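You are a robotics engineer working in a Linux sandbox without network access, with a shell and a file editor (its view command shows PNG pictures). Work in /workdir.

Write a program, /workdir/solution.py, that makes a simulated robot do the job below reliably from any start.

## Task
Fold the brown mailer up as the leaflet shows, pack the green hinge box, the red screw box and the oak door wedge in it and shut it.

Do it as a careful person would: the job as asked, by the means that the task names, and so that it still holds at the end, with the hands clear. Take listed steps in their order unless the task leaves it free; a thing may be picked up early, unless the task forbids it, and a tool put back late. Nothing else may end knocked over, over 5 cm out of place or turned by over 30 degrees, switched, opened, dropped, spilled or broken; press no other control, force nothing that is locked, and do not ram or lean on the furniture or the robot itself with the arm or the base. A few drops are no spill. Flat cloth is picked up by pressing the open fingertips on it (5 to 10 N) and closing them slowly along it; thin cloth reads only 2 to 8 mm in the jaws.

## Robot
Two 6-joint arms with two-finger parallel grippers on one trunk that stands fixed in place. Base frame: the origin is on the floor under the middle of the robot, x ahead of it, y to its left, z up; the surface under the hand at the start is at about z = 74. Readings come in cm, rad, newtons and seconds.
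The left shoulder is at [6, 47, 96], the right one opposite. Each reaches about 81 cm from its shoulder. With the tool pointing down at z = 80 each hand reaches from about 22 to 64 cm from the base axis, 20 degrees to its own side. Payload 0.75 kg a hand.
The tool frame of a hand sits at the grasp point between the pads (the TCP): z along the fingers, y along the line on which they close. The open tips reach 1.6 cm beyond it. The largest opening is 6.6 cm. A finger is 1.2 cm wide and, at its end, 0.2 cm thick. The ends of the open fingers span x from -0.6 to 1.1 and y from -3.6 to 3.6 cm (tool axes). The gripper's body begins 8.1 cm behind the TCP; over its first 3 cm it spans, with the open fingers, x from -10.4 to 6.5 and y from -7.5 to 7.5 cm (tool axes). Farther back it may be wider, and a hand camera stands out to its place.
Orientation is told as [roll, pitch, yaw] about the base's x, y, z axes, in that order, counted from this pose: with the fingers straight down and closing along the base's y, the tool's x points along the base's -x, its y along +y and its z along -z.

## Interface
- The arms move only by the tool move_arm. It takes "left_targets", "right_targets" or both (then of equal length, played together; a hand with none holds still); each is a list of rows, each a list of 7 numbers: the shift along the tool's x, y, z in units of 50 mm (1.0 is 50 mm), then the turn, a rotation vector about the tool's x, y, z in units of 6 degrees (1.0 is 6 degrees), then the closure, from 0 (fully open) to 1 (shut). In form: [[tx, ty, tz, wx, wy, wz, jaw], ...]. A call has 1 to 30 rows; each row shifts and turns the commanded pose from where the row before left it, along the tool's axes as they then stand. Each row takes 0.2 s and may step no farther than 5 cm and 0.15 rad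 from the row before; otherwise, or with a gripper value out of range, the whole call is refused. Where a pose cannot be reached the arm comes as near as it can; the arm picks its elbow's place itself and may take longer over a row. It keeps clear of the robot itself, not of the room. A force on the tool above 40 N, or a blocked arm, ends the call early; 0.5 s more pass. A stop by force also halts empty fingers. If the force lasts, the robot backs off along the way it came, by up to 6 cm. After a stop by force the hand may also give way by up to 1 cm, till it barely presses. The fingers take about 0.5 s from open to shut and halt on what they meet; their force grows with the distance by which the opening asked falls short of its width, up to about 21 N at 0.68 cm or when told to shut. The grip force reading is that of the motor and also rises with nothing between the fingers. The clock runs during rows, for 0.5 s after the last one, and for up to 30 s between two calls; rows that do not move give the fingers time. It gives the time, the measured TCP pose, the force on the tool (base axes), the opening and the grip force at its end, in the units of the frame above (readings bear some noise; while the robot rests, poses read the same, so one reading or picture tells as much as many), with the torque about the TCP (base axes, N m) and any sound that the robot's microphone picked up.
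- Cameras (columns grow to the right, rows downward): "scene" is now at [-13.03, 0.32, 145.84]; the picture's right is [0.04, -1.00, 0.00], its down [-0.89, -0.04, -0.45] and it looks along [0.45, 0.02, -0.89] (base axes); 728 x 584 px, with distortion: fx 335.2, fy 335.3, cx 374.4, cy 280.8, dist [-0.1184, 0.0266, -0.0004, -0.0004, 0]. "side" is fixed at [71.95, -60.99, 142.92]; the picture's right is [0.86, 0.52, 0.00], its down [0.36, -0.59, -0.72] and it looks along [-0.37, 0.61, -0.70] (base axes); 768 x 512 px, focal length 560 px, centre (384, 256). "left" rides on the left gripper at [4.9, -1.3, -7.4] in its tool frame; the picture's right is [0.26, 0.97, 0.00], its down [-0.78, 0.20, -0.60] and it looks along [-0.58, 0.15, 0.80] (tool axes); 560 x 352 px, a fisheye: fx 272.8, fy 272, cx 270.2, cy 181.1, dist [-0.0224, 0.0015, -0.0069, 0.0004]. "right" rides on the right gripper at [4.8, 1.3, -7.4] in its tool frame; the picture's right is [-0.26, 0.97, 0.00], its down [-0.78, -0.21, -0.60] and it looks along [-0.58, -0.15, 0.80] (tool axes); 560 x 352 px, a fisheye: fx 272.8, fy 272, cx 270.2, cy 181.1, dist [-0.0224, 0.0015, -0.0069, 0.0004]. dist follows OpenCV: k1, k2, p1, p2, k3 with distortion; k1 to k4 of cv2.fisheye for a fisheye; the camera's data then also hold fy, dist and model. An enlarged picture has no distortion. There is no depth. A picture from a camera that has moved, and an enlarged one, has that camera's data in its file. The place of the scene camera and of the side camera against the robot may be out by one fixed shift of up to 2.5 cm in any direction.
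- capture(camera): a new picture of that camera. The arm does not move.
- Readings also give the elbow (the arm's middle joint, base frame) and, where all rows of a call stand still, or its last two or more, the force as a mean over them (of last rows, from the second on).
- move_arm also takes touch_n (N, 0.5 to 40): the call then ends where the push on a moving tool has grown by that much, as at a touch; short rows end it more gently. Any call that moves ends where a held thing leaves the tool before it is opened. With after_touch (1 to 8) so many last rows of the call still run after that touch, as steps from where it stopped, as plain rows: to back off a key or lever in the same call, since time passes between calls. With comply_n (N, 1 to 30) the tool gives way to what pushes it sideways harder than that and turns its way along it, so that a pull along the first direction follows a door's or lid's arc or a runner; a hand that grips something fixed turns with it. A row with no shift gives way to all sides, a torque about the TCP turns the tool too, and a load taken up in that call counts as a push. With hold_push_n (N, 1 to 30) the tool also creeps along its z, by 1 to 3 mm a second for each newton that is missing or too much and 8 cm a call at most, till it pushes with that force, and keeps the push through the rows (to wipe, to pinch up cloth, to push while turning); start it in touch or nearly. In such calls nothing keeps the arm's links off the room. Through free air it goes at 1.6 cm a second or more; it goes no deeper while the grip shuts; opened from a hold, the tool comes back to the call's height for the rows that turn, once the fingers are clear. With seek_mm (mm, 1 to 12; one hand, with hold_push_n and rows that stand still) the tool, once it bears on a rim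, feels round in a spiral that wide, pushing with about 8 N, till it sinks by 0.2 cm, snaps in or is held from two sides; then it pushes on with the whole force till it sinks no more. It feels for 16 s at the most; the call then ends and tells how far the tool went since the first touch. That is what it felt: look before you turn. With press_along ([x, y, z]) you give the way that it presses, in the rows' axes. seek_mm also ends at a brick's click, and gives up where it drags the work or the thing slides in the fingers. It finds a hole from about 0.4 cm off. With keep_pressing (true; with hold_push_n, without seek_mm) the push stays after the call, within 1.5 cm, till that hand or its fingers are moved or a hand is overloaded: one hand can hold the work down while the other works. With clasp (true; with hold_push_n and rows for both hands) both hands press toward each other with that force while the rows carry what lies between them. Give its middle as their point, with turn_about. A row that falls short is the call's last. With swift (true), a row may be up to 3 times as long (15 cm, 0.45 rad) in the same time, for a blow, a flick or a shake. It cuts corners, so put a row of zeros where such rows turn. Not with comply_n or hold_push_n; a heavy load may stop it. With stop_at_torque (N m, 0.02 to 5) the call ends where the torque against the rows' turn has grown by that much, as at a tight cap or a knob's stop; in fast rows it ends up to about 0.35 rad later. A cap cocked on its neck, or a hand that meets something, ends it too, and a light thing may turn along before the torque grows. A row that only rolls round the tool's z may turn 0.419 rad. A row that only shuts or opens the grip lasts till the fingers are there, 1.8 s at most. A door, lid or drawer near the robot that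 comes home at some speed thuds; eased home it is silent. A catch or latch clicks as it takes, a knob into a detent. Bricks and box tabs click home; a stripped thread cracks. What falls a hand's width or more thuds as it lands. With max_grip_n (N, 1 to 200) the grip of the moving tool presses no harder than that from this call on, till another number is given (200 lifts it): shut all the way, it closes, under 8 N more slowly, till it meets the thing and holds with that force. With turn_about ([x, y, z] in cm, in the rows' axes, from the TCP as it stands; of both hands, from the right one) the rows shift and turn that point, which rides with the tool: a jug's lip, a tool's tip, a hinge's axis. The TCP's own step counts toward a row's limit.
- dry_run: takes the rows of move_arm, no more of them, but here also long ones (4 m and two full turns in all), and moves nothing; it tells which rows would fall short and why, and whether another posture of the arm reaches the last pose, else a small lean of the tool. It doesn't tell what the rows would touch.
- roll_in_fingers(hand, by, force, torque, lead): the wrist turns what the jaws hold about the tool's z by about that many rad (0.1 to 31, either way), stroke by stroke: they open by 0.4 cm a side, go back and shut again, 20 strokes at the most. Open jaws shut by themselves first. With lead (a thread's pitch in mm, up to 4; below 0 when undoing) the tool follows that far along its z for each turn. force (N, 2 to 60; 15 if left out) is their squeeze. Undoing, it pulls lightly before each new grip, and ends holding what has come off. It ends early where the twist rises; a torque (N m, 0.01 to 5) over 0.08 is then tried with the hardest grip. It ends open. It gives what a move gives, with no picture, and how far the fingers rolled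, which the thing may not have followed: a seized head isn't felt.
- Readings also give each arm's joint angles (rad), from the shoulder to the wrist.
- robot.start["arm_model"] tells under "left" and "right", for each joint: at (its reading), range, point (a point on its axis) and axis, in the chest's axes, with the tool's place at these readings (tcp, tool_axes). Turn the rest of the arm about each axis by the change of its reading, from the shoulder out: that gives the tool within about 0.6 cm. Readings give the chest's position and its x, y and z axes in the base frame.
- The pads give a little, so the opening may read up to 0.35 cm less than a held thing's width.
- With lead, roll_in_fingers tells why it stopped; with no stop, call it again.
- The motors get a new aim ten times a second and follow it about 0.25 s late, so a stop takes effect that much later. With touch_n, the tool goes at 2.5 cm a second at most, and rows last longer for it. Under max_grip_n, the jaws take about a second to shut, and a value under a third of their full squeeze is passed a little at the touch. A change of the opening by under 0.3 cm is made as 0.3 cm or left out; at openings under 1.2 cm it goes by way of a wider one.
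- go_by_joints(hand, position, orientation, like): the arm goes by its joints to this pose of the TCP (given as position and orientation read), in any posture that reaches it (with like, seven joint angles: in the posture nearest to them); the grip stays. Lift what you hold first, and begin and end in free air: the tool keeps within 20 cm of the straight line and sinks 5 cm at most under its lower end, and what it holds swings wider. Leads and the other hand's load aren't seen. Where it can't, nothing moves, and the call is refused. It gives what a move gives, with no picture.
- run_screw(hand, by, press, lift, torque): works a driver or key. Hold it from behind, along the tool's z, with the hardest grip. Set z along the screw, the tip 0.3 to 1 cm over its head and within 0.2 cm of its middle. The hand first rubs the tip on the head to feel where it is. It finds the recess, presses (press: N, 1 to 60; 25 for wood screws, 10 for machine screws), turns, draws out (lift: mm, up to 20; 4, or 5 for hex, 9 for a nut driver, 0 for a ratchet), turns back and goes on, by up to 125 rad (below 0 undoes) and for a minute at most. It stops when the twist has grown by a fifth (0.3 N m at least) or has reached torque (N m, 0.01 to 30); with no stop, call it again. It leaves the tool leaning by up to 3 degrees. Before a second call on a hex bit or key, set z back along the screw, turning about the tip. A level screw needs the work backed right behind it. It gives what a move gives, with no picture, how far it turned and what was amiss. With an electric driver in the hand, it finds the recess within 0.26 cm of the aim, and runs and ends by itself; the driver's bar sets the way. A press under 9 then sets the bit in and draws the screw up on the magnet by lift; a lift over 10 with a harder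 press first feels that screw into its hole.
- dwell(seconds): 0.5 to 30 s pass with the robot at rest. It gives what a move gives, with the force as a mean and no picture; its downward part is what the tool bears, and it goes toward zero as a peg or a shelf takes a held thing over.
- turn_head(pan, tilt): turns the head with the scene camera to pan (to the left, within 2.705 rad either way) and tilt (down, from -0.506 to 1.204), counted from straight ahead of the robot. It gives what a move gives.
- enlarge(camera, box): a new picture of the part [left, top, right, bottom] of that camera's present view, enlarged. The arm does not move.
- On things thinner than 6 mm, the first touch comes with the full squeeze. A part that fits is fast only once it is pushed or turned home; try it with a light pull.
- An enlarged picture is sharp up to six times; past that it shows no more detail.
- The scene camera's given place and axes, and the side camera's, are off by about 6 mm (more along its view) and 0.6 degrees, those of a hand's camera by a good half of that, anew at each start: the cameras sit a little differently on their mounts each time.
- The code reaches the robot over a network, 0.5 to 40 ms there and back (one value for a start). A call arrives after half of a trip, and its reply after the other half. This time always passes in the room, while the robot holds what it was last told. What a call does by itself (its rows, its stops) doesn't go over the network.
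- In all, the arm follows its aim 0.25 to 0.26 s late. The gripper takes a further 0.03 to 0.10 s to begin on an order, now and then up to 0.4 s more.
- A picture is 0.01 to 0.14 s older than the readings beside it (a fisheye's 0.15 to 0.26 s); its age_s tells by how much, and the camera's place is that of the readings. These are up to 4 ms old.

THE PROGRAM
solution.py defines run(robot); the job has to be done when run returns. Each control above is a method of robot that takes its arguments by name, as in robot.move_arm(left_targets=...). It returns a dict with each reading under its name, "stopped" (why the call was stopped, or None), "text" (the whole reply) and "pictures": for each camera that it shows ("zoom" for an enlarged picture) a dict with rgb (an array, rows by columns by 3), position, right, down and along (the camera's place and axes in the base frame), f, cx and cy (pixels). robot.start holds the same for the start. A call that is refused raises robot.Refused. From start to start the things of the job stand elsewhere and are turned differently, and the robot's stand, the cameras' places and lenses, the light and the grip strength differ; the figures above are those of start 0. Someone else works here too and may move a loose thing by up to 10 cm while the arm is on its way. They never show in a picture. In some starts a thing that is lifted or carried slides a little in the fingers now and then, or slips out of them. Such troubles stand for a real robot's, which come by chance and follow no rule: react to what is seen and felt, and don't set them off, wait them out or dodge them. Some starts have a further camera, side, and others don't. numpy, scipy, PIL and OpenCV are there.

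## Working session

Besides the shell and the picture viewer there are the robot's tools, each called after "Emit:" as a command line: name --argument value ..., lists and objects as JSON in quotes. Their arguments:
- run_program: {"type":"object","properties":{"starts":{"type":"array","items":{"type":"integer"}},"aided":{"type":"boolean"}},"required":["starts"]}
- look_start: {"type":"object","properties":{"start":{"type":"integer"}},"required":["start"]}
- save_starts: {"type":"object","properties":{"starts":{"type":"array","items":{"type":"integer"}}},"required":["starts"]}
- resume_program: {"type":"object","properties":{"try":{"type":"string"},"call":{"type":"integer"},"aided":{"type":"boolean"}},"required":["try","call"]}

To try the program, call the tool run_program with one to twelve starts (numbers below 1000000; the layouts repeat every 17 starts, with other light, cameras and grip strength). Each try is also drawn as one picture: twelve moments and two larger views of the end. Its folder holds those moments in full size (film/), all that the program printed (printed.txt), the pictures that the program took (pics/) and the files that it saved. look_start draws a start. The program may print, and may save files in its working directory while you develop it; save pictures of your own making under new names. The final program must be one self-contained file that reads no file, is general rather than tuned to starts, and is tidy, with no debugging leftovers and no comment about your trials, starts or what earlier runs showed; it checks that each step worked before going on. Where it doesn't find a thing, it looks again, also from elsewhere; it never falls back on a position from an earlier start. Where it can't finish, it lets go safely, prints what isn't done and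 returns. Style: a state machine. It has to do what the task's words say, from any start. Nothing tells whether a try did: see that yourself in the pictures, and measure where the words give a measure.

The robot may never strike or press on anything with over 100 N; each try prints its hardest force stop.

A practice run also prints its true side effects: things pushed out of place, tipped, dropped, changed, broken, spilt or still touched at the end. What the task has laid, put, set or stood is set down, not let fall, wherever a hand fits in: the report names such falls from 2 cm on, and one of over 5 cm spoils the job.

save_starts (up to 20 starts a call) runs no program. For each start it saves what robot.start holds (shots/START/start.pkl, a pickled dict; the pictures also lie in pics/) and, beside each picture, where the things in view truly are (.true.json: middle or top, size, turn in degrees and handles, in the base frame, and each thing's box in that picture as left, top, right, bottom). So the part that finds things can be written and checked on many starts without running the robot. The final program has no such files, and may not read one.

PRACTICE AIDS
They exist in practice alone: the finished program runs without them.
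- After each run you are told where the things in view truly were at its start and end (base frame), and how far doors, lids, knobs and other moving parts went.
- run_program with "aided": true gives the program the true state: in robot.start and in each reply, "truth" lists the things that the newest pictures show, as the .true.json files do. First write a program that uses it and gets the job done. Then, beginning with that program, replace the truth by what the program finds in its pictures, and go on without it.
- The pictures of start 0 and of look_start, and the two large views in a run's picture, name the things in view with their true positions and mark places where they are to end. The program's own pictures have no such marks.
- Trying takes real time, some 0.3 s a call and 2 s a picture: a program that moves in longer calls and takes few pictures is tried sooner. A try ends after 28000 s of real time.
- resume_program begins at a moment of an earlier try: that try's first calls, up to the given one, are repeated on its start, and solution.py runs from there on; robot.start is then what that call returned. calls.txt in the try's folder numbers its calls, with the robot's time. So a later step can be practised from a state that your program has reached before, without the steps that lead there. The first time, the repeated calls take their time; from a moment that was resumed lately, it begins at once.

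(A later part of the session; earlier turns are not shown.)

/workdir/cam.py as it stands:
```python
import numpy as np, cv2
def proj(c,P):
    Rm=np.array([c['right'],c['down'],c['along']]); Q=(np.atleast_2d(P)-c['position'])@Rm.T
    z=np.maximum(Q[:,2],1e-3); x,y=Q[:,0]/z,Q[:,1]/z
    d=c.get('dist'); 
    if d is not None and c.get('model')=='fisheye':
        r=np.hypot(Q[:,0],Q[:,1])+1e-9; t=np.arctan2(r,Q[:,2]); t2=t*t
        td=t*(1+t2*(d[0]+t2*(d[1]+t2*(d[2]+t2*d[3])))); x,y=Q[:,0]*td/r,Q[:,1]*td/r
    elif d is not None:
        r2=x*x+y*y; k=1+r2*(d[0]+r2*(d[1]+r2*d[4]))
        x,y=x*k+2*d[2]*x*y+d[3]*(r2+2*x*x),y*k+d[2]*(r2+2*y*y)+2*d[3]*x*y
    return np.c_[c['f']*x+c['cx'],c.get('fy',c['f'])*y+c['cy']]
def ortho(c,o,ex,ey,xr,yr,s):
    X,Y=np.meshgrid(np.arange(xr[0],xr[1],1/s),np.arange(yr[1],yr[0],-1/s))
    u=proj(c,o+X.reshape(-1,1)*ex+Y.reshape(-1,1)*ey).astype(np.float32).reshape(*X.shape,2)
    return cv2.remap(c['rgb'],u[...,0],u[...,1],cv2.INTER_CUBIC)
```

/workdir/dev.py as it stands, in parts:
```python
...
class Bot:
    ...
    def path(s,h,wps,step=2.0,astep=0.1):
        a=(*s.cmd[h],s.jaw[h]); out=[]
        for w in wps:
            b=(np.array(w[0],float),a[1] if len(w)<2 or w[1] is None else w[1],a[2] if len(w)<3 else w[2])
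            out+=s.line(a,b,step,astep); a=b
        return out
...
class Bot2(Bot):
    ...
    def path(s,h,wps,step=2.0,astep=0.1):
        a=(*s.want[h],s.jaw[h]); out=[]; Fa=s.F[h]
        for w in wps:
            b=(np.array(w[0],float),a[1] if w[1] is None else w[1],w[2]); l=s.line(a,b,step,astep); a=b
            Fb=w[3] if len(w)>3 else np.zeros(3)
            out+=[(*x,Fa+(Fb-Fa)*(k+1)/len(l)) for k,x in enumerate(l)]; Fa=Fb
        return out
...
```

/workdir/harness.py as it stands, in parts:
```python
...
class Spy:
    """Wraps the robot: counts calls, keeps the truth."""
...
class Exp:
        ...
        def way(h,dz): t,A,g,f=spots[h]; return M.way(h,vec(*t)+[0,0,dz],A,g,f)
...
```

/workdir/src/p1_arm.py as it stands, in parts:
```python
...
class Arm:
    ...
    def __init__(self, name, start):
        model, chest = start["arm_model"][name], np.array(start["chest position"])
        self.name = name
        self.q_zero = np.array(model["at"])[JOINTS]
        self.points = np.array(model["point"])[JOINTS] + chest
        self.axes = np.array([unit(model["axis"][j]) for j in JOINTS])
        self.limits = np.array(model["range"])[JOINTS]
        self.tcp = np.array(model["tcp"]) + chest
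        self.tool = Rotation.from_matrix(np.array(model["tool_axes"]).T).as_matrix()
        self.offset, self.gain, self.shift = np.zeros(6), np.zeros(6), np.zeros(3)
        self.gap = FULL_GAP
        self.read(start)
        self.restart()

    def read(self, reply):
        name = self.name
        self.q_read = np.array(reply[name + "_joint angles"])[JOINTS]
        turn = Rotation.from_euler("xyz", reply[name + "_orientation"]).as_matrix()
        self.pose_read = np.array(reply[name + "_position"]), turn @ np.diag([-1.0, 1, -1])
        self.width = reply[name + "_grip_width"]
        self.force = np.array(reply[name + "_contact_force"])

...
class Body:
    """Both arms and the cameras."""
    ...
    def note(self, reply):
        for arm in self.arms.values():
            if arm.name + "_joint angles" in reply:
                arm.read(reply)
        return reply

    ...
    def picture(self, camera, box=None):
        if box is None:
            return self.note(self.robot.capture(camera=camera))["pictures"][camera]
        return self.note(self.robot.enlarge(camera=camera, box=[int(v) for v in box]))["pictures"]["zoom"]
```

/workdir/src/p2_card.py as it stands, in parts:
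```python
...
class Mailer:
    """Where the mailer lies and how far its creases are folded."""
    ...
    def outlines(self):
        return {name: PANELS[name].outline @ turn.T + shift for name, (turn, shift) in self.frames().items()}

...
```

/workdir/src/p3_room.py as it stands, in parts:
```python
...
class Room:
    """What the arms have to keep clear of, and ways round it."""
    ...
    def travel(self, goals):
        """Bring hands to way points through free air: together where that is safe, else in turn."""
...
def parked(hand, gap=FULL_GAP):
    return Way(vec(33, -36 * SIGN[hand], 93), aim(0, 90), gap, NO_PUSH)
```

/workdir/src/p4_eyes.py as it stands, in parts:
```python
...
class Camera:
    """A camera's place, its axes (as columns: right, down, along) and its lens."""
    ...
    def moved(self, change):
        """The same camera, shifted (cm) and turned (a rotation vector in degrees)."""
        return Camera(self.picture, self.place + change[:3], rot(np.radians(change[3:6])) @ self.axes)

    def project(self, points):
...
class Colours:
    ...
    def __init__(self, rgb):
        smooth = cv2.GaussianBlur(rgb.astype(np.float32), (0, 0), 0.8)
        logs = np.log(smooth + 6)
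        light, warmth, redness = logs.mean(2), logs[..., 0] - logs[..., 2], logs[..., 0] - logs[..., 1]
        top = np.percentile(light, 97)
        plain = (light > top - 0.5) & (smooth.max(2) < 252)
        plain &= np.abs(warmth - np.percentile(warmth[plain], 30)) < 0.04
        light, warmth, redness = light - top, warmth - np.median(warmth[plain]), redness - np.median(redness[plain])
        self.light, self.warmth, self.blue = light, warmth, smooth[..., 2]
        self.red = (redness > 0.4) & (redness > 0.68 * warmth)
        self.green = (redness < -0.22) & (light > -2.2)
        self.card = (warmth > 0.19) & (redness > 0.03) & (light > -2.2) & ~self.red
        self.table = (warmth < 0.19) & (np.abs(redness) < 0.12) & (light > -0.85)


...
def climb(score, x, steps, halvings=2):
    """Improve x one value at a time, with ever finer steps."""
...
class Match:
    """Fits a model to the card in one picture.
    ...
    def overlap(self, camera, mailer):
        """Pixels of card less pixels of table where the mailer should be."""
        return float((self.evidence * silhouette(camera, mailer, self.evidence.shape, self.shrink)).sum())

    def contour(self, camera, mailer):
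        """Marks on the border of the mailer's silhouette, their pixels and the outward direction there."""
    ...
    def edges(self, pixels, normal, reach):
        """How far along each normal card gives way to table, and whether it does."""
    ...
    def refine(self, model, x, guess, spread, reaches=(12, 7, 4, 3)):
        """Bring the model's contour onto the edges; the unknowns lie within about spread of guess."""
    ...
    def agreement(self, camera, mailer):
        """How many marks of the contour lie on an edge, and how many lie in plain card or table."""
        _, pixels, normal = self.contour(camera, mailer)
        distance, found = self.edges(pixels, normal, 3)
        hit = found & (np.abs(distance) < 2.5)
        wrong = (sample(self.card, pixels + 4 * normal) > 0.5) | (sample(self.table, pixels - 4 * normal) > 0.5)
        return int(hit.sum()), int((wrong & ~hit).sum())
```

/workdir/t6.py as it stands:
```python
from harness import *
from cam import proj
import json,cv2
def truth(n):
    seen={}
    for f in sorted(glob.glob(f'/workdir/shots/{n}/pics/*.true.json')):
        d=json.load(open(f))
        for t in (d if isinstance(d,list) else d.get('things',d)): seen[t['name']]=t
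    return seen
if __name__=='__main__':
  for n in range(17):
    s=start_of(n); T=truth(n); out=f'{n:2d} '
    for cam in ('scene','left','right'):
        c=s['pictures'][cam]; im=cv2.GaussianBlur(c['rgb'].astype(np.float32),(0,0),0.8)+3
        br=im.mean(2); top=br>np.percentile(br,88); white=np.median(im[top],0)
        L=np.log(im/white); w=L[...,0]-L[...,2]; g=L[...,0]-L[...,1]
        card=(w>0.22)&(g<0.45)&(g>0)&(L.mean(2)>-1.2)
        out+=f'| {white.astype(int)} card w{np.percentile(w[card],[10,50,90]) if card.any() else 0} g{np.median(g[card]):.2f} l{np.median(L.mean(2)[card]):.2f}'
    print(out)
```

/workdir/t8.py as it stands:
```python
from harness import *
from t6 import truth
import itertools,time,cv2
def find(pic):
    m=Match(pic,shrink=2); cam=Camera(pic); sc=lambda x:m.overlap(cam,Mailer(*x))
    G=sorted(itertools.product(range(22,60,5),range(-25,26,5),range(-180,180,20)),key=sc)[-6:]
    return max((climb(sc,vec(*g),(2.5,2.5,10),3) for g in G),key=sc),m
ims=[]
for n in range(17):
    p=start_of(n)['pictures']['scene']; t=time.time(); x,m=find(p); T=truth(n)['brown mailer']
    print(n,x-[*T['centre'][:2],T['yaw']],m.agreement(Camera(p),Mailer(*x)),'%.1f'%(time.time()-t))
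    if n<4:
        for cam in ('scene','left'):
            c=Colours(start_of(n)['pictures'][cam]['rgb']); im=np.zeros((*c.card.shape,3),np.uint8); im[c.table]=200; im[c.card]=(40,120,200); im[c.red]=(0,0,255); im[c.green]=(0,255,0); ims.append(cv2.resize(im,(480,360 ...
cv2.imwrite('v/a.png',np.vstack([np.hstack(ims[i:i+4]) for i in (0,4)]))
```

View /workdir/v/a.png

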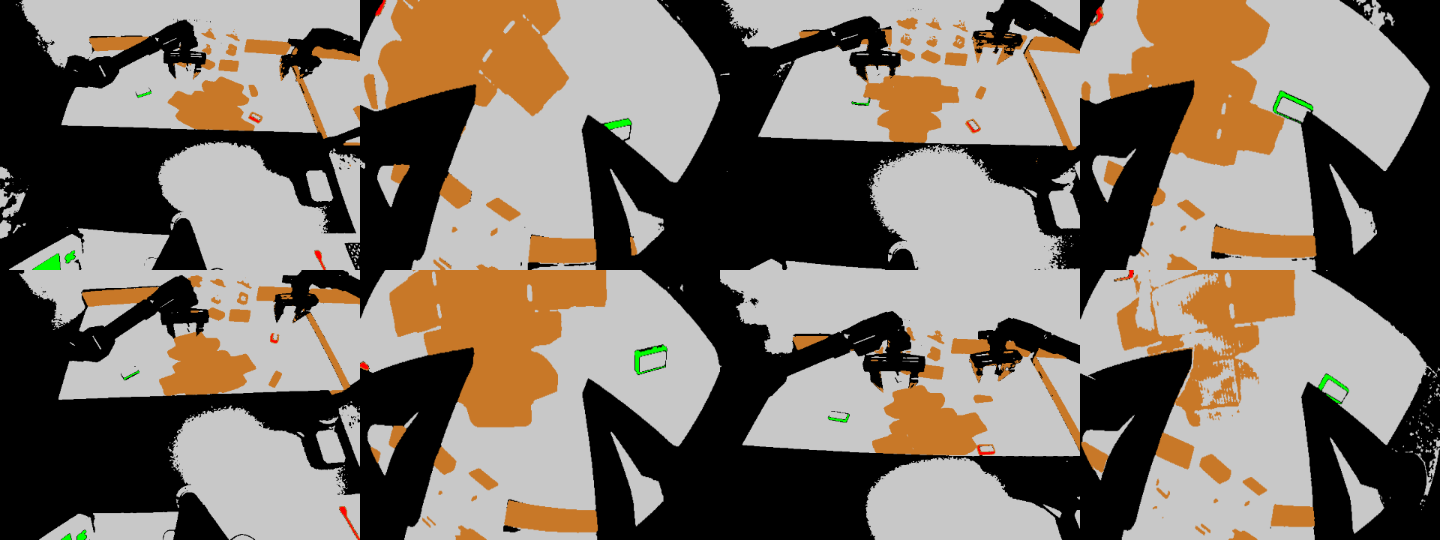

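```bash
cd /workdir; python3 - <<'E'
s=open('src/p4_eyes.py').read()
a=s.index("        top = np.percentile(light, 97)"); b=s.index("        self.light, self.warmth")
s=s[:a]+"""        top = np.percentile(light, 95)
        plain = (light > top - 0.3) & (warmth < np.median(warmth[light >= top]) + 0.15)
        light, warmth, redness = light - top, warmth - np.median(warmth[plain]), redness - np.median(redness[plain])
"""+s[b:]
s=s.replace("self.table = (warmth < 0.19) & (np.abs(redness) < 0.12) & (light > -0.85)","self.table = (warmth < 0.19) & (warmth > np.minimum(-0.25 - 0.25 * light, -0.05)) & (np.abs(redness) < 0.12) & (light > -0.85)")
open('src/p4_eyes.py','w').write(s)
E
python3 t8.py
cat > solution.py <<'E'
import sys; sys.path.insert(0,'/workdir')
from harness import *
import itertools
VIEWS=[((0,-15,13.5),(60,90,-45)),((9,-4,6.5),(270,70,-135)),((12.5,2,6.5),(210,50,-135)),((14,8.5,7.5),(150,35,135)),((24.5,-1.5,7.5),(240,35,90)),((24,-7,7.5),(210,35,90)),((29,-6,9),(180,70,0)),((1.5,2,6.5),(150,70,-135)),((11,-10.5,16),(120,35,135)),((4,10.5,7.5),(90,35,135)),((5,11,6.5),(90,50,-135)),((15.5,0,6.5),(30,50,-135))]
def run(robot):
    spy=Spy(robot); b=Body(spy); room=Room(b); room.floor=TABLE_Z+2.5; data=[]
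    room.travel({h:parked(h) for h in HANDS})
    b.note(spy.turn_head(pan=0,tilt=0.95))
    pic=b.picture('scene'); m=Match(pic,shrink=2); cam=Camera(pic); sc=lambda x:m.overlap(cam,Mailer(*x))
    G=sorted(itertools.product(range(22,60,5),range(-25,26,5),range(-180,180,20)),key=sc)[-6:]
    x=max((climb(sc,vec(*g),(2.5,2.5,10),3) for g in G),key=sc); M=Mailer(*x); print(x)
    data.append(dict(kind='scene',pic=pic,truth=dict(spy.truth),x=x))
    u=cam.project(np.vstack(list(M.outlines().values()))); lo,hi=u.min(0)-12,u.max(0)+12
    data.append(dict(kind='zoom',pic=b.picture('scene',[*lo,*hi])))
    c=M.origin+M.axes@vec(0,6,0); C=Mailer(38+np.clip(c[0]-44,-4,4),np.clip(c[1],-6,6),-90)
    for h in HANDS:
        a=b.arms[h]
        for t,o in VIEWS:
            try: room.travel({h:C.way(h,t,aim(*o),FULL_GAP)})
            except Trouble as ex: print('skip',h,t,ex); continue
            q0=a.q_read.copy(); b.note(spy.dwell(seconds=0.5)); pic=b.picture(h)
            data.append(dict(kind='hand',h=h,q=a.q_read.copy(),q0=q0,qw=a.q.copy(),pose=a.pose_read,cmd=a.command,force=a.force,pic=pic,truth=dict(spy.truth)))
        room.travel({h:parked(h)})
    data.append(dict(kind='zoom',pic=b.picture('scene',[*lo,*hi]),truth=dict(spy.truth)))
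    pickle.dump((robot.start,data),open('data.pkl','wb'))
E
cp solution.py v/s061.py
```

```text
0 [ 1.98  1.19 -1.  ] (245, 2) 0.8
1 [0.79 0.29 0.75] (286, 1) 0.8
2 [ 1.   -2.18 -0.5 ] (267, 8) 0.7
3 [ 1.18 -0.85  0.25] (218, 7) 0.7
4 [ 1.38  0.03 -0.75] (301, 14) 0.7
5 [ 1.26 -2.38 -1.  ] (185, 7) 0.8
6 [-0.71  0.28  0.5 ] (275, 8) 0.7
7 [ 0.6   0.97 -0.5 ] (262, 2) 0.7
8 [ 0.15 -0.73  1.  ] (192, 5) 0.7
9 [ 0.14 -1.19  0.75] (208, 43) 0.7
10 [-1.19  0.97  0.25] (308, 2) 0.7
11 [ 0.25 -1.15 -0.5 ] (277, 7) 0.7
12 [-0.49 -1.41  0.25] (294, 3) 0.7
13 [ 0.39 -1.23 -0.5 ] (191, 21) 0.7
14 [ 2.02 -1.12  1.  ] (216, 4) 0.7
15 [-1.64  1.16 -2.  ] (204, 2) 0.7
16 [ 1.9  -1.44 -0.5 ] (211, 1) 0.7
```

Emit:
run_program --starts '[6,1,3,8,13,16]' --aided true

```text
start 6: the program ran to its end; ended at 115 s after 79 calls; force stops 0; side effects: none; picture: runs/061_start6/film.png
truly, at the start (base frame, cm): brown mailer middle [32.4, -5.9, 74.1], turned -98.0 degrees; green hinge box middle [24.9, 40.8, 74.9], turned -17.0 degrees; brown mailer inside top [32.8, -5.9, 74.3], turned -98.0 degrees; red screw box middle [28.6, -34.8, 74.9], turned -167.0 degrees; oak door wedge middle [42.0, -30.8, 74.9], turned 155.0 degrees; brown mailer right back ear middle [39.4, -18.7, 74.1], turned to 0.0 degrees (shut 90.0, open 0.0); brown mailer right lid wing middle [48.3, -18.9, 74.1], turned to 0.0 degrees (shut 90.0, open 0.0); brown mailer right wall top middle [30.2, -22.0, 74.1], turned to 0.0 degrees (shut 90.0, open 0.0); brown mailer left outer wall middle [34.1, 6.7, 74.1], turned to -0.0 degrees (shut 90.0, open 0.0); brown mailer right inner wall middle [29.7, -25.4, 74.1], turned to 0.0 degrees (shut 90.0, open 0.0); brown mailer left wall top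 middle [34.6, 10.2, 74.1], turned to 0.0 degrees (shut 90.0, open 0.0); brown mailer right outer wall middle [30.7, -18.5, 74.1], turned to -0.0 degrees (shut 90.0, open 0.0); brown mailer left inner wall middle [35.0, 13.6, 74.1], turned to 0.0 degrees (shut 90.0, open 0.0); brown mailer left back ear middle [42.6, 4.6, 74.1], turned to 0.0 degrees (shut 90.0, open 0.0); brown mailer left front ear middle [25.4, 6.9, 74.1], turned to -0.0 degrees (shut 90.0, open 0.0); brown mailer back wall middle [41.1, -7.1, 74.1], turned to -0.0 degrees (shut 90.0, open 0.0)
truly, at the end (base frame, cm): brown mailer middle [32.4, -5.9, 74.1], turned -98.0 degrees; green hinge box middle [24.9, 40.8, 74.9], turned -17.0 degrees; brown mailer inside top [32.8, -5.9, 74.3], turned -98.0 degrees; red screw box middle [28.6, -34.8, 74.9], turned -167.0 degrees; oak door wedge middle [42.0, -30.8, 74.9], turned 155.0 degrees; brown mailer right inner wall middle [29.7, -25.4, 74.1], turned to 0.0 degrees (shut 90.0, open 0.0); brown mailer right wall top middle [30.2, -22.0, 74.1], turned to 0.0 degrees (shut 90.0, open 0.0); brown mailer right outer wall middle [30.7, -18.5, 74.1], turned to -0.0 degrees (shut 90.0, open 0.0); brown mailer right back ear middle [39.4, -18.7, 74.1], turned to 0.0 degrees (shut 90.0, open 0.0); brown mailer right front ear middle [22.2, -16.4, 74.1], turned to -0.0 degrees (shut 90.0, open 0.0); brown mailer left inner wall middle [35.0, 13.6, 74.1], turned to 0.0 degrees (shut 90.0, open 0.0); brown mailer right lid wing middle [48.3, -18.9, 74.1], turned to 0.0 degrees (shut 90.0, open 0.0); brown mailer left wall top middle [34.6, 10.2, 74.1], turned to 0.0 degrees (shut 90.0, open 0.0); brown mailer left outer wall middle [34.1, 6.7, 74.1], turned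 to -0.0 degrees (shut 90.0, open 0.0); brown mailer back wall middle [41.1, -7.1, 74.1], turned to -0.0 degrees (shut 90.0, open 0.0); brown mailer left front ear middle [25.4, 6.9, 74.1], turned to -0.0 degrees (shut 90.0, open 0.0)
truly, parts that move: brown mailer right back ear turns from 90 (shut) to 0 (open) degrees: 0 at the start, 0 to 0 on the way, 0 at the end; brown mailer right lid wing turns from 90 (shut) to 0 (open) degrees: 0 at the start, 0 to 0 on the way, 0 at the end; brown mailer right wall top turns from 90 (shut) to 0 (open) degrees: 0 at the start, 0 to 0 on the way, 0 at the end; brown mailer left outer wall turns from 90 (shut) to 0 (open) degrees: -0 at the start, -0 to -0 on the way, -0 at the end; brown mailer right inner wall turns from 90 (shut) to 0 (open) degrees: 0 at the start, 0 to 0 on the way, 0 at the end; brown mailer left wall top turns from 90 (shut) to 0 (open) degrees: 0 at the start, 0 to 0 on the way, 0 at the end; brown mailer right outer wall turns from 90 (shut) to 0 (open) degrees: -0 at the start, -0 to -0 on the way, -0 at the end; brown mailer left inner wall turns from 90 (shut) to 0 (open) degrees: 0 at the start, 0 to 0 on the way, 0 at the end
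[ 31.69  -5.62 -96.25]

start 1: the program ran to its end; ended at 112 s after 79 calls; force stops 0; side effects: none; picture: runs/061_start1/film.png
truly, at the start (base frame, cm): brown mailer middle [50.9, -0.6, 74.1], turned 88.0 degrees; green hinge box middle [43.8, 22.9, 74.9], turned -96.0 degrees; brown mailer inside top [50.5, -0.6, 74.3], turned 88.0 degrees; red screw box middle [30.9, -27.8, 74.9], turned -154.0 degrees; oak door wedge middle [52.3, -35.0, 74.9], turned 153.0 degrees; brown mailer right lid wing middle [33.7, 10.7, 74.1], turned to 0.0 degrees (shut 90.0, open 0.0); brown mailer right back ear middle [42.5, 11.4, 74.1], turned to 0.0 degrees (shut 90.0, open 0.0); brown mailer lid middle [33.4, -0.1, 74.1], turned to -0.0 degrees (shut 90.0, open 0.0); brown mailer tuck flap middle [25.2, 0.1, 74.1], turned to -0.0 degrees (shut 90.0, open 0.0); brown mailer back wall middle [42.1, -0.4, 74.1], turned to -0.0 degrees (shut 90.0, open 0.0); brown mailer right outer wall middle [51.2, 12.1, 74.1], turned to -0.0 degrees (shut 90.0, open 0.0); brown mailer left inner wall middle [50.3, -20.3, 74.1], turned to 0.0 degrees (shut 90.0, open 0.0); brown mailer right wall top middle [51.3, 15.6, 74.1], turned to 0.0 degrees (shut 90.0, open 0.0); brown mailer left wall top middle [50.4, -16.8, 74.1], turned to 0.0 degrees (shut 90.0, open 0.0); brown mailer right inner wall middle [51.4, 19.0, 74.1], turned to 0.0 degrees (shut 90.0, open 0.0); brown mailer left back ear middle [41.9, -12.1, 74.1], turned to 0.0 degrees (shut 90.0, open 0.0)
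truly, at the end (base frame, cm): brown mailer middle [50.9, -0.6, 74.1], turned 88.0 degrees; green hinge box middle [43.8, 22.9, 74.9], turned -96.0 degrees; brown mailer inside top [50.5, -0.6, 74.3], turned 88.0 degrees; red screw box middle [30.9, -27.8, 74.9], turned -154.0 degrees; oak door wedge middle [52.3, -35.0, 74.9], turned 153.0 degrees; brown mailer left inner wall middle [50.3, -20.3, 74.1], turned to 0.0 degrees (shut 90.0, open 0.0); brown mailer left lid wing middle [33.1, -10.9, 74.1], turned to 0.0 degrees (shut 90.0, open 0.0); brown mailer left back ear middle [41.9, -12.1, 74.1], turned to 0.0 degrees (shut 90.0, open 0.0); brown mailer right inner wall middle [51.4, 19.0, 74.1], turned to 0.0 degrees (shut 90.0, open 0.0); brown mailer right lid wing middle [33.7, 10.7, 74.1], turned to 0.0 degrees (shut 90.0, open 0.0); brown mailer left wall top middle [50.4, -16.8, 74.1], turned to 0.0 degrees (shut 90.0, open 0.0); brown mailer right back ear middle [42.5, 11.4, 74.1], turned to 0.0 degrees (shut 90.0, open 0.0); brown mailer right wall top middle [51.3, 15.6, 74.1], turned to 0.0 degrees (shut 90.0, open 0.0); brown mailer left outer wall middle [50.5, -13.4, 74.1], turned to -0.0 degrees (shut 90.0, open 0.0); brown mailer right outer wall middle [51.2, 12.1, 74.1], turned to -0.0 degrees (shut 90.0, open 0.0); brown mailer left front ear middle [59.2, -12.6, 74.1], turned to -0.0 degrees (shut 90.0, open 0.0)
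truly, parts that move: brown mailer right lid wing turns from 90 (shut) to 0 (open) degrees: 0 at the start, 0 to 0 on the way, 0 at the end; brown mailer right back ear turns from 90 (shut) to 0 (open) degrees: 0 at the start, 0 to 0 on the way, 0 at the end; brown mailer lid turns from 90 (shut) to 0 (open) degrees: -0 at the start, -0 to -0 on the way, -0 at the end; brown mailer tuck flap turns from 90 (shut) to 0 (open) degrees: -0 at the start, -0 to -0 on the way, -0 at the end; brown mailer back wall turns from 90 (shut) to 0 (open) degrees: -0 at the start, -0 to -0 on the way, -0 at the end; brown mailer right outer wall turns from 90 (shut) to 0 (open) degrees: -0 at the start, -0 to -0 on the way, -0 at the end; brown mailer left inner wall turns from 90 (shut) to 0 (open) degrees: 0 at the start, 0 to 0 on the way, 0 at the end; brown mailer right wall top turns from 90 (shut) to 0 (open) degrees: 0 at the start, 0 to 0 on the way, 0 at the end
[51.69 -0.31 88.75]

start 3: the program ran to its end; ended at 113 s after 79 calls; force stops 0; side effects: none; picture: runs/061_start3/film.png
truly, at the start (base frame, cm): brown mailer middle [30.2, -7.9, 74.1], turned -69.0 degrees; green hinge box middle [38.0, 30.5, 74.9], turned 81.0 degrees; brown mailer inside top [30.6, -7.8, 74.3], turned -69.0 degrees; red screw box middle [24.0, -28.1, 74.9], turned 94.0 degrees; oak door wedge middle [51.1, -32.6, 74.9], turned 99.0 degrees; brown mailer right wall top middle [36.0, -23.1, 74.1], turned to 0.0 degrees (shut 90.0, open 0.0); brown mailer right inner wall middle [37.2, -26.3, 74.1], turned to 0.0 degrees (shut 90.0, open 0.0); brown mailer right outer wall middle [34.7, -19.8, 74.1], turned to -0.0 degrees (shut 90.0, open 0.0); brown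 mailer right back ear middle [42.5, -15.8, 74.1], turned to 0.0 degrees (shut 90.0, open 0.0); brown mailer right front ear middle [26.3, -22.0, 74.1], turned to -0.0 degrees (shut 90.0, open 0.0); brown mailer left outer wall middle [25.6, 4.0, 74.1], turned to -0.0 degrees (shut 90.0, open 0.0); brown mailer left wall top middle [24.4, 7.3, 74.1], turned to 0.0 degrees (shut 90.0, open 0.0); brown mailer left back ear middle [34.1, 6.2, 74.1], turned to 0.0 degrees (shut 90.0, open 0.0); brown mailer right lid wing middle [50.4, -11.7, 74.1], turned to 0.0 degrees (shut 90.0, open 0.0); brown mailer left inner wall middle [23.2, 10.5, 74.1], turned to 0.0 degrees (shut 90.0, open 0.0); brown mailer back wall middle [38.4, -4.8, 74.1], turned to -0.0 degrees (shut 90.0, open 0.0)
truly, at the end (base frame, cm): brown mailer middle [30.2, -7.9, 74.1], turned -69.0 degrees; green hinge box middle [38.0, 30.5, 74.9], turned 81.0 degrees; brown mailer inside top [30.6, -7.8, 74.3], turned -69.0 degrees; red screw box middle [24.0, -28.1, 74.9], turned 94.0 degrees; oak door wedge middle [51.1, -32.6, 74.9], turned 99.0 degrees; brown mailer right inner wall middle [37.2, -26.3, 74.1], turned to 0.0 degrees (shut 90.0, open 0.0); brown mailer right wall top middle [36.0, -23.1, 74.1], turned to 0.0 degrees (shut 90.0, open 0.0); brown mailer right front ear middle [26.3, -22.0, 74.1], turned to -0.0 degrees (shut 90.0, open 0.0); brown mailer right outer wall middle [34.7, -19.8, 74.1], turned to -0.0 degrees (shut 90.0, open 0.0); brown mailer right back ear middle [42.5, -15.8, 74.1], turned to 0.0 degrees (shut 90.0, open 0.0); brown mailer left inner wall middle [23.2, 10.5, 74.1], turned to 0.0 degrees (shut 90.0, open 0.0); brown mailer front wall middle [22.0, -11.0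, 74.1], turned to 0.0 degrees (shut 90.0, open 0.0); brown mailer left lid wing middle [42.7, 8.4, 74.1], turned to 0.0 degrees (shut 90.0, open 0.0); brown mailer left back ear middle [34.1, 6.2, 74.1], turned to 0.0 degrees (shut 90.0, open 0.0); brown mailer left wall top middle [24.4, 7.3, 74.1], turned to 0.0 degrees (shut 90.0, open 0.0); brown mailer right lid wing middle [50.4, -11.7, 74.1], turned to 0.0 degrees (shut 90.0, open 0.0)
truly, parts that move: brown mailer right wall top turns from 90 (shut) to 0 (open) degrees: 0 at the start, 0 to 0 on the way, 0 at the end; brown mailer right inner wall turns from 90 (shut) to 0 (open) degrees: 0 at the start, 0 to 0 on the way, 0 at the end; brown mailer right outer wall turns from 90 (shut) to 0 (open) degrees: -0 at the start, -0 to -0 on the way, -0 at the end; brown mailer right back ear turns from 90 (shut) to 0 (open) degrees: 0 at the start, 0 to 0 on the way, 0 at the end; brown mailer right front ear turns from 90 (shut) to 0 (open) degrees: -0 at the start, -0 to -0 on the way, -0 at the end; brown mailer left outer wall turns from 90 (shut) to 0 (open) degrees: -0 at the start, -0 to -0 on the way, -0 at the end; brown mailer left wall top turns from 90 (shut) to 0 (open) degrees: 0 at the start, 0 to 0 on the way, 0 at the end; brown mailer left back ear turns from 90 (shut) to 0 (open) degrees: 0 at the start, 0 to 0 on the way, 0 at the end
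[ 31.69  -8.44 -70.  ]

start 8: the program ran to its end; ended at 114 s after 79 calls; force stops 0; side effects: none; picture: runs/061_start8/film.png
truly, at the start (base frame, cm): brown mailer middle [30.6, -17.4, 74.1], turned -56.0 degrees; green hinge box middle [29.1, 25.2, 74.9], turned 167.0 degrees; brown mailer inside top [30.9, -17.2, 74.3], turned -56.0 degrees; red screw box middle [41.7, -42.2, 74.9], turned 121.0 degrees; oak door wedge middle [29.1, -48.5, 74.9], turned 144.0 degrees; brown mailer left back ear middle [31.1, -2.8, 74.1], turned to 0.0 degrees (shut 90.0, open 0.0); brown mailer left wall top middle [21.4, -4.0, 74.1], turned to 0.0 degrees (shut 90.0, open 0.0); brown mailer left outer wall middle [23.4, -6.9, 74.1], turned to -0.0 degrees (shut 90.0, open 0.0); brown mailer left inner wall middle [19.5, -1.2, 74.1], turned to 0.0 degrees (shut 90.0, open 0.0); brown mailer left lid wing middle [38.9, 1.4, 74.1], turned to 0.0 degrees (shut 90.0, open 0.0); brown mailer back wall middle [37.9, -12.4, 74.1], turned to -0.0 degrees (shut 90.0, open 0.0); brown mailer lid middle [45.0, -7.5, 74.1], turned to -0.0 degrees (shut 90.0, open 0.0); brown mailer left front ear middle [16.8, -12.6, 74.1], turned to -0.0 degrees (shut 90.0, open 0.0); brown mailer front wall middle [23.4, -22.3, 74.1], turned to 0.0 degrees (shut 90.0, open 0.0); brown mailer tuck flap middle [51.8, -2.8, 74.1], turned to -0.0 degrees (shut 90.0, open 0.0); brown mailer right back ear middle [44.4, -22.2, 74.1], turned to 0.0 degrees (shut 90.0, open 0.0)
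truly, at the end (base frame, cm): brown mailer middle [30.6, -17.4, 74.1], turned -56.0 degrees; green hinge box middle [29.1, 25.2, 74.9], turned 167.0 degrees; brown mailer inside top [30.9, -17.2, 74.3], turned -56.0 degrees; red screw box middle [41.7, -42.2, 74.9], turned 121.0 degrees; oak door wedge middle [29.1, -48.5, 74.9], turned 144.0 degrees; brown mailer right front ear middle [30.1, -32.0, 74.1], turned to -0.0 degrees (shut 90.0, open 0.0); brown mailer right wall top middle [39.8, -30.8, 74.1], turned to 0.0 degrees (shut 90.0, open 0.0); brown mailer right inner wall middle [41.7, -33.6, 74.1], turned to 0.0 degrees (shut 90.0, open 0.0); brown mailer right outer wall middle [37.8, -27.9, 74.1], turned to -0.0 degrees (shut 90.0, open 0.0); brown mailer front wall middle [23.4, -22.3, 74.1], turned to 0.0 degrees (shut 90.0, open 0.0); brown mailer right back ear middle [44.4, -22.2, 74.1], turned to 0.0 degrees (shut 90.0, open 0.0); brown mailer back wall middle [37.9, -12.4, 74.1], turned to -0.0 degrees (shut 90.0, open 0.0); brown mailer right lid wing middle [51.1, -16.4, 74.1], turned to 0.0 degrees (shut 90.0, open 0.0); brown mailer left front ear middle [16.8, -12.6, 74.1], turned to -0.0 degrees (shut 90.0, open 0.0); brown mailer left outer wall middle [23.4, -6.9, 74.1], turned to -0.0 degrees (shut 90.0, open 0.0); brown mailer lid middle [45.0, -7.5, 74.1], turned to -0.0 degrees (shut 90.0, open 0.0)
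truly, parts that move: brown mailer left back ear turns from 90 (shut) to 0 (open) degrees: 0 at the start, 0 to 0 on the way, 0 at the end; brown mailer left wall top turns from 90 (shut) to 0 (open) degrees: 0 at the start, 0 to 0 on the way, 0 at the end; brown mailer left outer wall turns from 90 (shut) to 0 (open) degrees: -0 at the start, -0 to -0 on the way, -0 at the end; brown mailer left inner wall turns from 90 (shut) to 0 (open) degrees: 0 at the start, 0 to 0 on the way, 0 at the end; brown mailer left lid wing turns from 90 (shut) to 0 (open) degrees: 0 at the start, 0 to 0 on the way, 0 at the end; brown mailer back wall turns from 90 (shut) to 0 (open) degrees: -0 at the start, -0 to -0 on the way, -0 at the end; brown mailer lid turns from 90 (shut) to 0 (open) degrees: -0 at the start, -0 to -0 on the way, -0 at the end; brown mailer left front ear turns from 90 (shut) to 0 (open) degrees: -0 at the start, -0 to -0 on the way, -0 at the end
[ 30.12 -17.81 -55.  ]

start 13: the program ran to its end; ended at 115 s after 79 calls; force stops 0; side effects: none; picture: runs/061_start13/film.png
truly, at the start (base frame, cm): brown mailer middle [41.3, 3.1, 74.1], turned 33.0 degrees; green hinge box middle [38.4, 38.8, 74.9], turned 142.0 degrees; brown mailer inside top [41.0, 3.5, 74.3], turned 33.0 degrees; red screw box middle [38.4, -31.0, 74.9], turned 125.0 degrees; oak door wedge middle [54.3, -29.0, 74.9], turned -35.0 degrees; brown mailer left front ear middle [36.1, -10.6, 74.1], turned to -0.0 degrees (shut 90.0, open 0.0); brown mailer back wall middle [36.4, 10.5, 74.1], turned to -0.0 degrees (shut 90.0, open 0.0); brown mailer lid middle [31.7, 17.7, 74.1], turned to -0.0 degrees (shut 90.0, open 0.0); brown mailer left back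 ear middle [26.7, 4.0, 74.1], turned to 0.0 degrees (shut 90.0, open 0.0); brown mailer left lid wing middle [22.7, 11.9, 74.1], turned to -0.0 degrees (shut 90.0, open 0.0); brown mailer left outer wall middle [30.6, -3.8, 74.1], turned to -0.0 degrees (shut 90.0, open 0.0); brown mailer right back ear middle [46.4, 16.8, 74.1], turned to 0.0 degrees (shut 90.0, open 0.0); brown mailer left wall top middle [27.7, -5.7, 74.1], turned to -0.0 degrees (shut 90.0, open 0.0); brown mailer front wall middle [46.0, -4.2, 74.1], turned to 0.0 degrees (shut 90.0, open 0.0); brown mailer right lid wing middle [40.7, 23.7, 74.1], turned to 0.0 degrees (shut 90.0, open 0.0); brown mailer left inner wall middle [24.8, -7.6, 74.1], turned to -0.0 degrees (shut 90.0, open 0.0)
truly, at the end (base frame, cm): brown mailer middle [41.3, 3.1, 74.1], turned 33.0 degrees; green hinge box middle [38.4, 38.8, 74.9], turned 142.0 degrees; brown mailer inside top [41.0, 3.5, 74.3], turned 33.0 degrees; red screw box middle [38.4, -31.0, 74.9], turned 125.0 degrees; oak door wedge middle [54.3, -29.0, 74.9], turned -35.0 degrees; brown mailer tuck flap middle [27.2, 24.7, 74.1], turned to -0.0 degrees (shut 90.0, open 0.0); brown mailer right lid wing middle [40.7, 23.7, 74.1], turned to 0.0 degrees (shut 90.0, open 0.0); brown mailer lid middle [31.7, 17.7, 74.1], turned to -0.0 degrees (shut 90.0, open 0.0); brown mailer right back ear middle [46.4, 16.8, 74.1], turned to 0.0 degrees (shut 90.0, open 0.0); brown mailer left front ear middle [36.1, -10.6, 74.1], turned to -0.0 degrees (shut 90.0, open 0.0); brown mailer back wall middle [36.4, 10.5, 74.1], turned to -0.0 degrees (shut 90.0, open 0.0); brown mailer left lid wing middle [22.7, 11.9, 74.1], turned to -0.0 degrees (shut 90.0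, open 0.0); brown mailer left inner wall middle [24.8, -7.6, 74.1], turned to -0.0 degrees (shut 90.0, open 0.0); brown mailer left wall top middle [27.7, -5.7, 74.1], turned to -0.0 degrees (shut 90.0, open 0.0); brown mailer left outer wall middle [30.6, -3.8, 74.1], turned to -0.0 degrees (shut 90.0, open 0.0); brown mailer right outer wall middle [51.9, 10.1, 74.1], turned to -0.0 degrees (shut 90.0, open 0.0)
truly, parts that move: brown mailer left front ear turns from 90 (shut) to 0 (open) degrees: -0 at the start, -0 to -0 on the way, -0 at the end; brown mailer back wall turns from 90 (shut) to 0 (open) degrees: -0 at the start, -0 to -0 on the way, -0 at the end; brown mailer lid turns from 90 (shut) to 0 (open) degrees: -0 at the start, -0 to -0 on the way, -0 at the end; brown mailer left back ear turns from 90 (shut) to 0 (open) degrees: 0 at the start, 0 to 0 on the way, 0 at the end; brown mailer left lid wing turns from 90 (shut) to 0 (open) degrees: -0 at the start, -0 to -0 on the way, -0 at the end; brown mailer left outer wall turns from 90 (shut) to 0 (open) degrees: -0 at the start, -0 to -0 on the way, -0 at the end; brown mailer right back ear turns from 90 (shut) to 0 (open) degrees: 0 at the start, 0 to 0 on the way, 0 at the end; brown mailer left wall top turns from 90 (shut) to 0 (open) degrees: -0 at the start, -0 to -0 on the way, -0 at the end
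[41.69  1.88 33.75]

start 16: the program ran to its end; ended at 115 s after 79 calls; force stops 0; side effects: none; picture: runs/061_start16/film.png
truly, at the start (base frame, cm): brown mailer middle [25.1, -4.5, 74.1], turned -87.0 degrees; green hinge box middle [40.8, 31.1, 74.9], turned 30.0 degrees; brown mailer inside top [25.5, -4.4, 74.3], turned -87.0 degrees; red screw box middle [24.1, -42.5, 74.9], turned -18.0 degrees; oak door wedge middle [36.5, -33.3, 74.9], turned -63.0 degrees; brown mailer right inner wall middle [26.2, -24.1, 74.1], turned to 0.0 degrees (shut 90.0, open 0.0); brown mailer right back ear middle [34.4, -15.7, 74.1], turned to 0.0 degrees (shut 90.0, open 0.0); brown mailer right lid wing middle [43.2, -14.3, 74.1], turned to 0.0 degrees (shut 90.0, open 0.0); brown mailer right wall top middle [26.0, -20.7, 74.1], turned to 0.0 degrees (shut 90.0, open 0.0); brown mailer left outer wall middle [24.4, 8.3, 74.1], turned to -0.0 degrees (shut 90.0, open 0.0); brown mailer left back ear middle [33.1, 7.7, 74.1], turned to 0.0 degrees (shut 90.0, open 0.0); brown mailer back wall middle [33.9, -4.0, 74.1], turned to -0.0 degrees (shut 90.0, open 0.0); brown mailer left wall top middle [24.2, 11.7, 74.1], turned to 0.0 degrees (shut 90.0, open 0.0); brown mailer right outer wall middle [25.8, -17.2, 74.1], turned to -0.0 degrees (shut 90.0, open 0.0); brown mailer left front ear middle [15.8, 6.8, 74.1], turned to -0.0 degrees (shut 90.0, open 0.0); brown mailer left inner wall middle [24.0, 15.2, 74.1], turned to 0.0 degrees (shut 90.0, open 0.0)
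truly, at the end (base frame, cm): brown mailer middle [25.1, -4.5, 74.1], turned -87.0 degrees; green hinge box middle [40.8, 31.1, 74.9], turned 30.0 degrees; brown mailer inside top [25.5, -4.4, 74.3], turned -87.0 degrees; red screw box middle [24.1, -42.5, 74.9], turned -18.0 degrees; oak door wedge middle [36.5, -33.3, 74.9], turned -63.0 degrees; brown mailer right inner wall middle [26.2, -24.1, 74.1], turned to 0.0 degrees (shut 90.0, open 0.0); brown mailer right wall top middle [26.0, -20.7, 74.1], turned to 0.0 degrees (shut 90.0, open 0.0); brown mailer right outer wall middle [25.8, -17.2, 74.1], turned to -0.0 degrees (shut 90.0, open 0.0); brown mailer right back ear middle [34.4, -15.7, 74.1], turned to 0.0 degrees (shut 90.0, open 0.0); brown mailer left inner wall middle [24.0, 15.2, 74.1], turned to 0.0 degrees (shut 90.0, open 0.0); brown mailer right lid wing middle [43.2, -14.3, 74.1], turned to 0.0 degrees (shut 90.0, open 0.0); brown mailer right front ear middle [17.1, -16.7, 74.1], turned to -0.0 degrees (shut 90.0, open 0.0); brown mailer left wall top middle [24.2, 11.7, 74.1], turned to 0.0 degrees (shut 90.0, open 0.0); brown mailer left back ear middle [33.1, 7.7, 74.1], turned to 0.0 degrees (shut 90.0, open 0.0); brown mailer left outer wall middle [24.4, 8.3, 74.1], turned to -0.0 degrees (shut 90.0, open 0.0); brown mailer left lid wing middle [42.0, 7.3, 74.1], turned to 0.0 degrees (shut 90.0, open 0.0)
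truly, parts that move: brown mailer right inner wall turns from 90 (shut) to 0 (open) degrees: 0 at the start, 0 to 0 on the way, 0 at the end; brown mailer right back ear turns from 90 (shut) to 0 (open) degrees: 0 at the start, 0 to 0 on the way, 0 at the end; brown mailer right lid wing turns from 90 (shut) to 0 (open) degrees: 0 at the start, 0 to 0 on the way, 0 at the end; brown mailer right wall top turns from 90 (shut) to 0 (open) degrees: 0 at the start, 0 to 0 on the way, 0 at the end; brown mailer left outer wall turns from 90 (shut) to 0 (open) degrees: -0 at the start, -0 to -0 on the way, -0 at the end; brown mailer left back ear turns from 90 (shut) to 0 (open) degrees: 0 at the start, 0 to 0 on the way, 0 at the end; brown mailer back wall turns from 90 (shut) to 0 (open) degrees: -0 at the start, -0 to -0 on the way, -0 at the end; brown mailer left wall top turns from 90 (shut) to 0 (open) degrees: 0 at the start, 0 to 0 on the way, 0 at the end
[ 27.31  -5.94 -87.5 ]
```

```bash
cd /workdir
cat > t9.py <<'E'
from harness import *
import itertools,time,cv2
from t6 import truth
def place_camera(pic,cam,M,turns,spread):
    m=Match(pic,shrink=4); model=lambda x:(cam.moved(x),M); sc=lambda x:m.overlap(*model(x))
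    x=max((vec(0,0,0,*r) for r in itertools.product(turns,repeat=3)),key=sc)
    x=climb(sc,x,(0.6,0.6,0.6,1.5,1.5,1.5),2)
    x=m.refine(model,x,np.zeros(6),spread,(16,10,6,4,3))
    return cam.moved(x),m.agreement(*model(x)),x,m
def draw(pic,m,cam,M):
    im=pic['rgb'][...,::-1].copy(); _,px,n=m.contour(cam,M); d,f=m.edges(px,n,3)
    for p,ff in zip(px,f): cv2.circle(im,tuple(np.clip(p,-9,2000).round().astype(int).tolist()),2,(0,200,0) if ff else (0,0,255),-1)
    return im
if __name__=='__main__':
  for n in map(int,sys.argv[1:]):
    start,data=pickle.load(open(f'runs/061_start{n}/data.pkl','rb')); t=time.time()
    pic=data[1]['pic']; m=Match(pic); cam=Camera(pic); x0=data[0]['x']
    x=m.refine(lambda x:(cam,Mailer(*x)),x0,x0,vec(2,2,3),(16,10,6)); M=Mailer(*x)
    cs,ag,xs,m=place_camera(pic,cam,M,[0],vec(1.5,1.5,1.5,.6,.6,.6)); print(n,x,ag,xs,pic['rgb'].shape)
    ims=[cv2.resize(draw(pic,m,cs,M),(560,352))]; out=[]
    for d in data[2:-1]:
        c,ag,xx,m=place_camera(d['pic'],Camera(d['pic']),M,range(-8,9,4),vec(4,4,4,8,8,8)); print('  ',d['h'],ag,xx,np.abs(d['q']-d['q0']).max())
        ims.append(draw(d['pic'],m,c,M)); out.append(dict(h=d['h'],q=d['q'],pose=d['pose'],cam=(c.place,c.axes),cam0=(Camera(d['pic']).place,Camera(d['pic']).axes),ag=ag,qw=d['qw'],cmd=d['cmd']))
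    print(time.time()-t); pickle.dump((start['arm_model'],x,(cs.place,cs.axes),out),open(f'v/cal{n}.pkl','wb'))
    cv2.imwrite(f'v/c{n}.png',cv2.resize(np.vstack([np.hstack(ims[i:i+5]) for i in range(0,25,5)]),None,fx=.6,fy=.6,interpolation=cv2.INTER_AREA))
E
python3 t9.py 3
```

```text
3 [ 31.68  -9.   -69.2 ] (255, 1) [ 1.65 -0.33 -1.5  -0.08  0.23  0.05] (581, 728, 3)
   left (106, 23) [ 2.14 -0.58 -0.34 -0.73  1.58  1.64] 0.0040000000000000036
   left (94, 6) [ 1.72 -0.49 -0.03 -1.22  1.39  2.01] 0.004999999999999893
   left (94, 23) [ 1.59 -0.86  0.11 -1.07  1.14  2.48] 0.006999999999999895
   left (104, 1) [ 1.91 -0.86 -0.57 -0.    0.51  3.74] 0.004999999999999893
   left (221, 3) [ 1.81 -1.68 -0.49 -1.45  0.81  2.88] 0.0020000000000000018
   left (245, 30) [ 2.19 -1.5  -0.31 -0.85  0.71  3.51] 0.0040000000000000036
   left (211, 7) [ 1.97 -1.49 -0.22 -1.61  1.03  2.98] 0.006000000000000005
   left (135, 15) [ 1.55 -0.93 -0.5  -1.13  2.32  2.02] 0.002000000000000224
   left (182, 28) [ 2.26 -0.57 -1.   -0.    1.82  2.66] 0.009000000000000119
   left (137, 8) [ 1.88 -0.39 -1.1  -0.9   1.45  2.19] 0.0050000000000001155
   left (100, 16) [ 1.8  -0.9  -0.66 -1.51  1.6   1.88] 0.0020000000000000018
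   left (61, 31) [ 2.37 -0.46 -0.42 -2.62  2.34  1.64] 0.014000000000000012
   right (196, 9) [ 0.96 -1.54 -0.04 -0.94 -4.16  9.7 ] 0.0030000000000001137
   right (93, 11) [ 0.26 -0.45  0.06 -0.97 -3.11 10.2 ] 0.0020000000000000018
   right (93, 13) [ 0.31  0.31  0.03 -1.71 -4.49  9.8 ] 0.0030000000000000027
   right (109, 0) [-0.94  0.65 -0.16 -4.39 -5.81  9.09] 0.01100000000000001
   right (129, 59) [ 1.46 -1.69 -0.16  1.26 -2.87  8.55] 0.004999999999999893
   right (208, 9) [ 0.58 -1.8  -0.28  0.6  -4.34  9.2 ] 0.002000000000000224
   right (208, 3) [ 1.95 -1.29  0.31 -3.17 -2.48 10.99] 0.0029999999999998916
   right (151, 2) [ 1.24  0.68  0.75 -3.98 -4.16 10.21] 0.0020000000000000018
   right (224, 5) [-0.34  0.81  0.61 -4.42 -5.71  8.29] 0.0040000000000000036
   right (130, 1) [-0.16  1.67  0.72 -6.69 -3.43  8.05] 0.0040000000000000036
   right (126, 10) [ 1.26  0.55  1.27 -5.98 -2.98  9.09] 0.0
   right (127, 21) [ 1.71 -0.19  1.17 -3.64  0.61  9.18] 0.0040000000000000036
4.366758823394775
```

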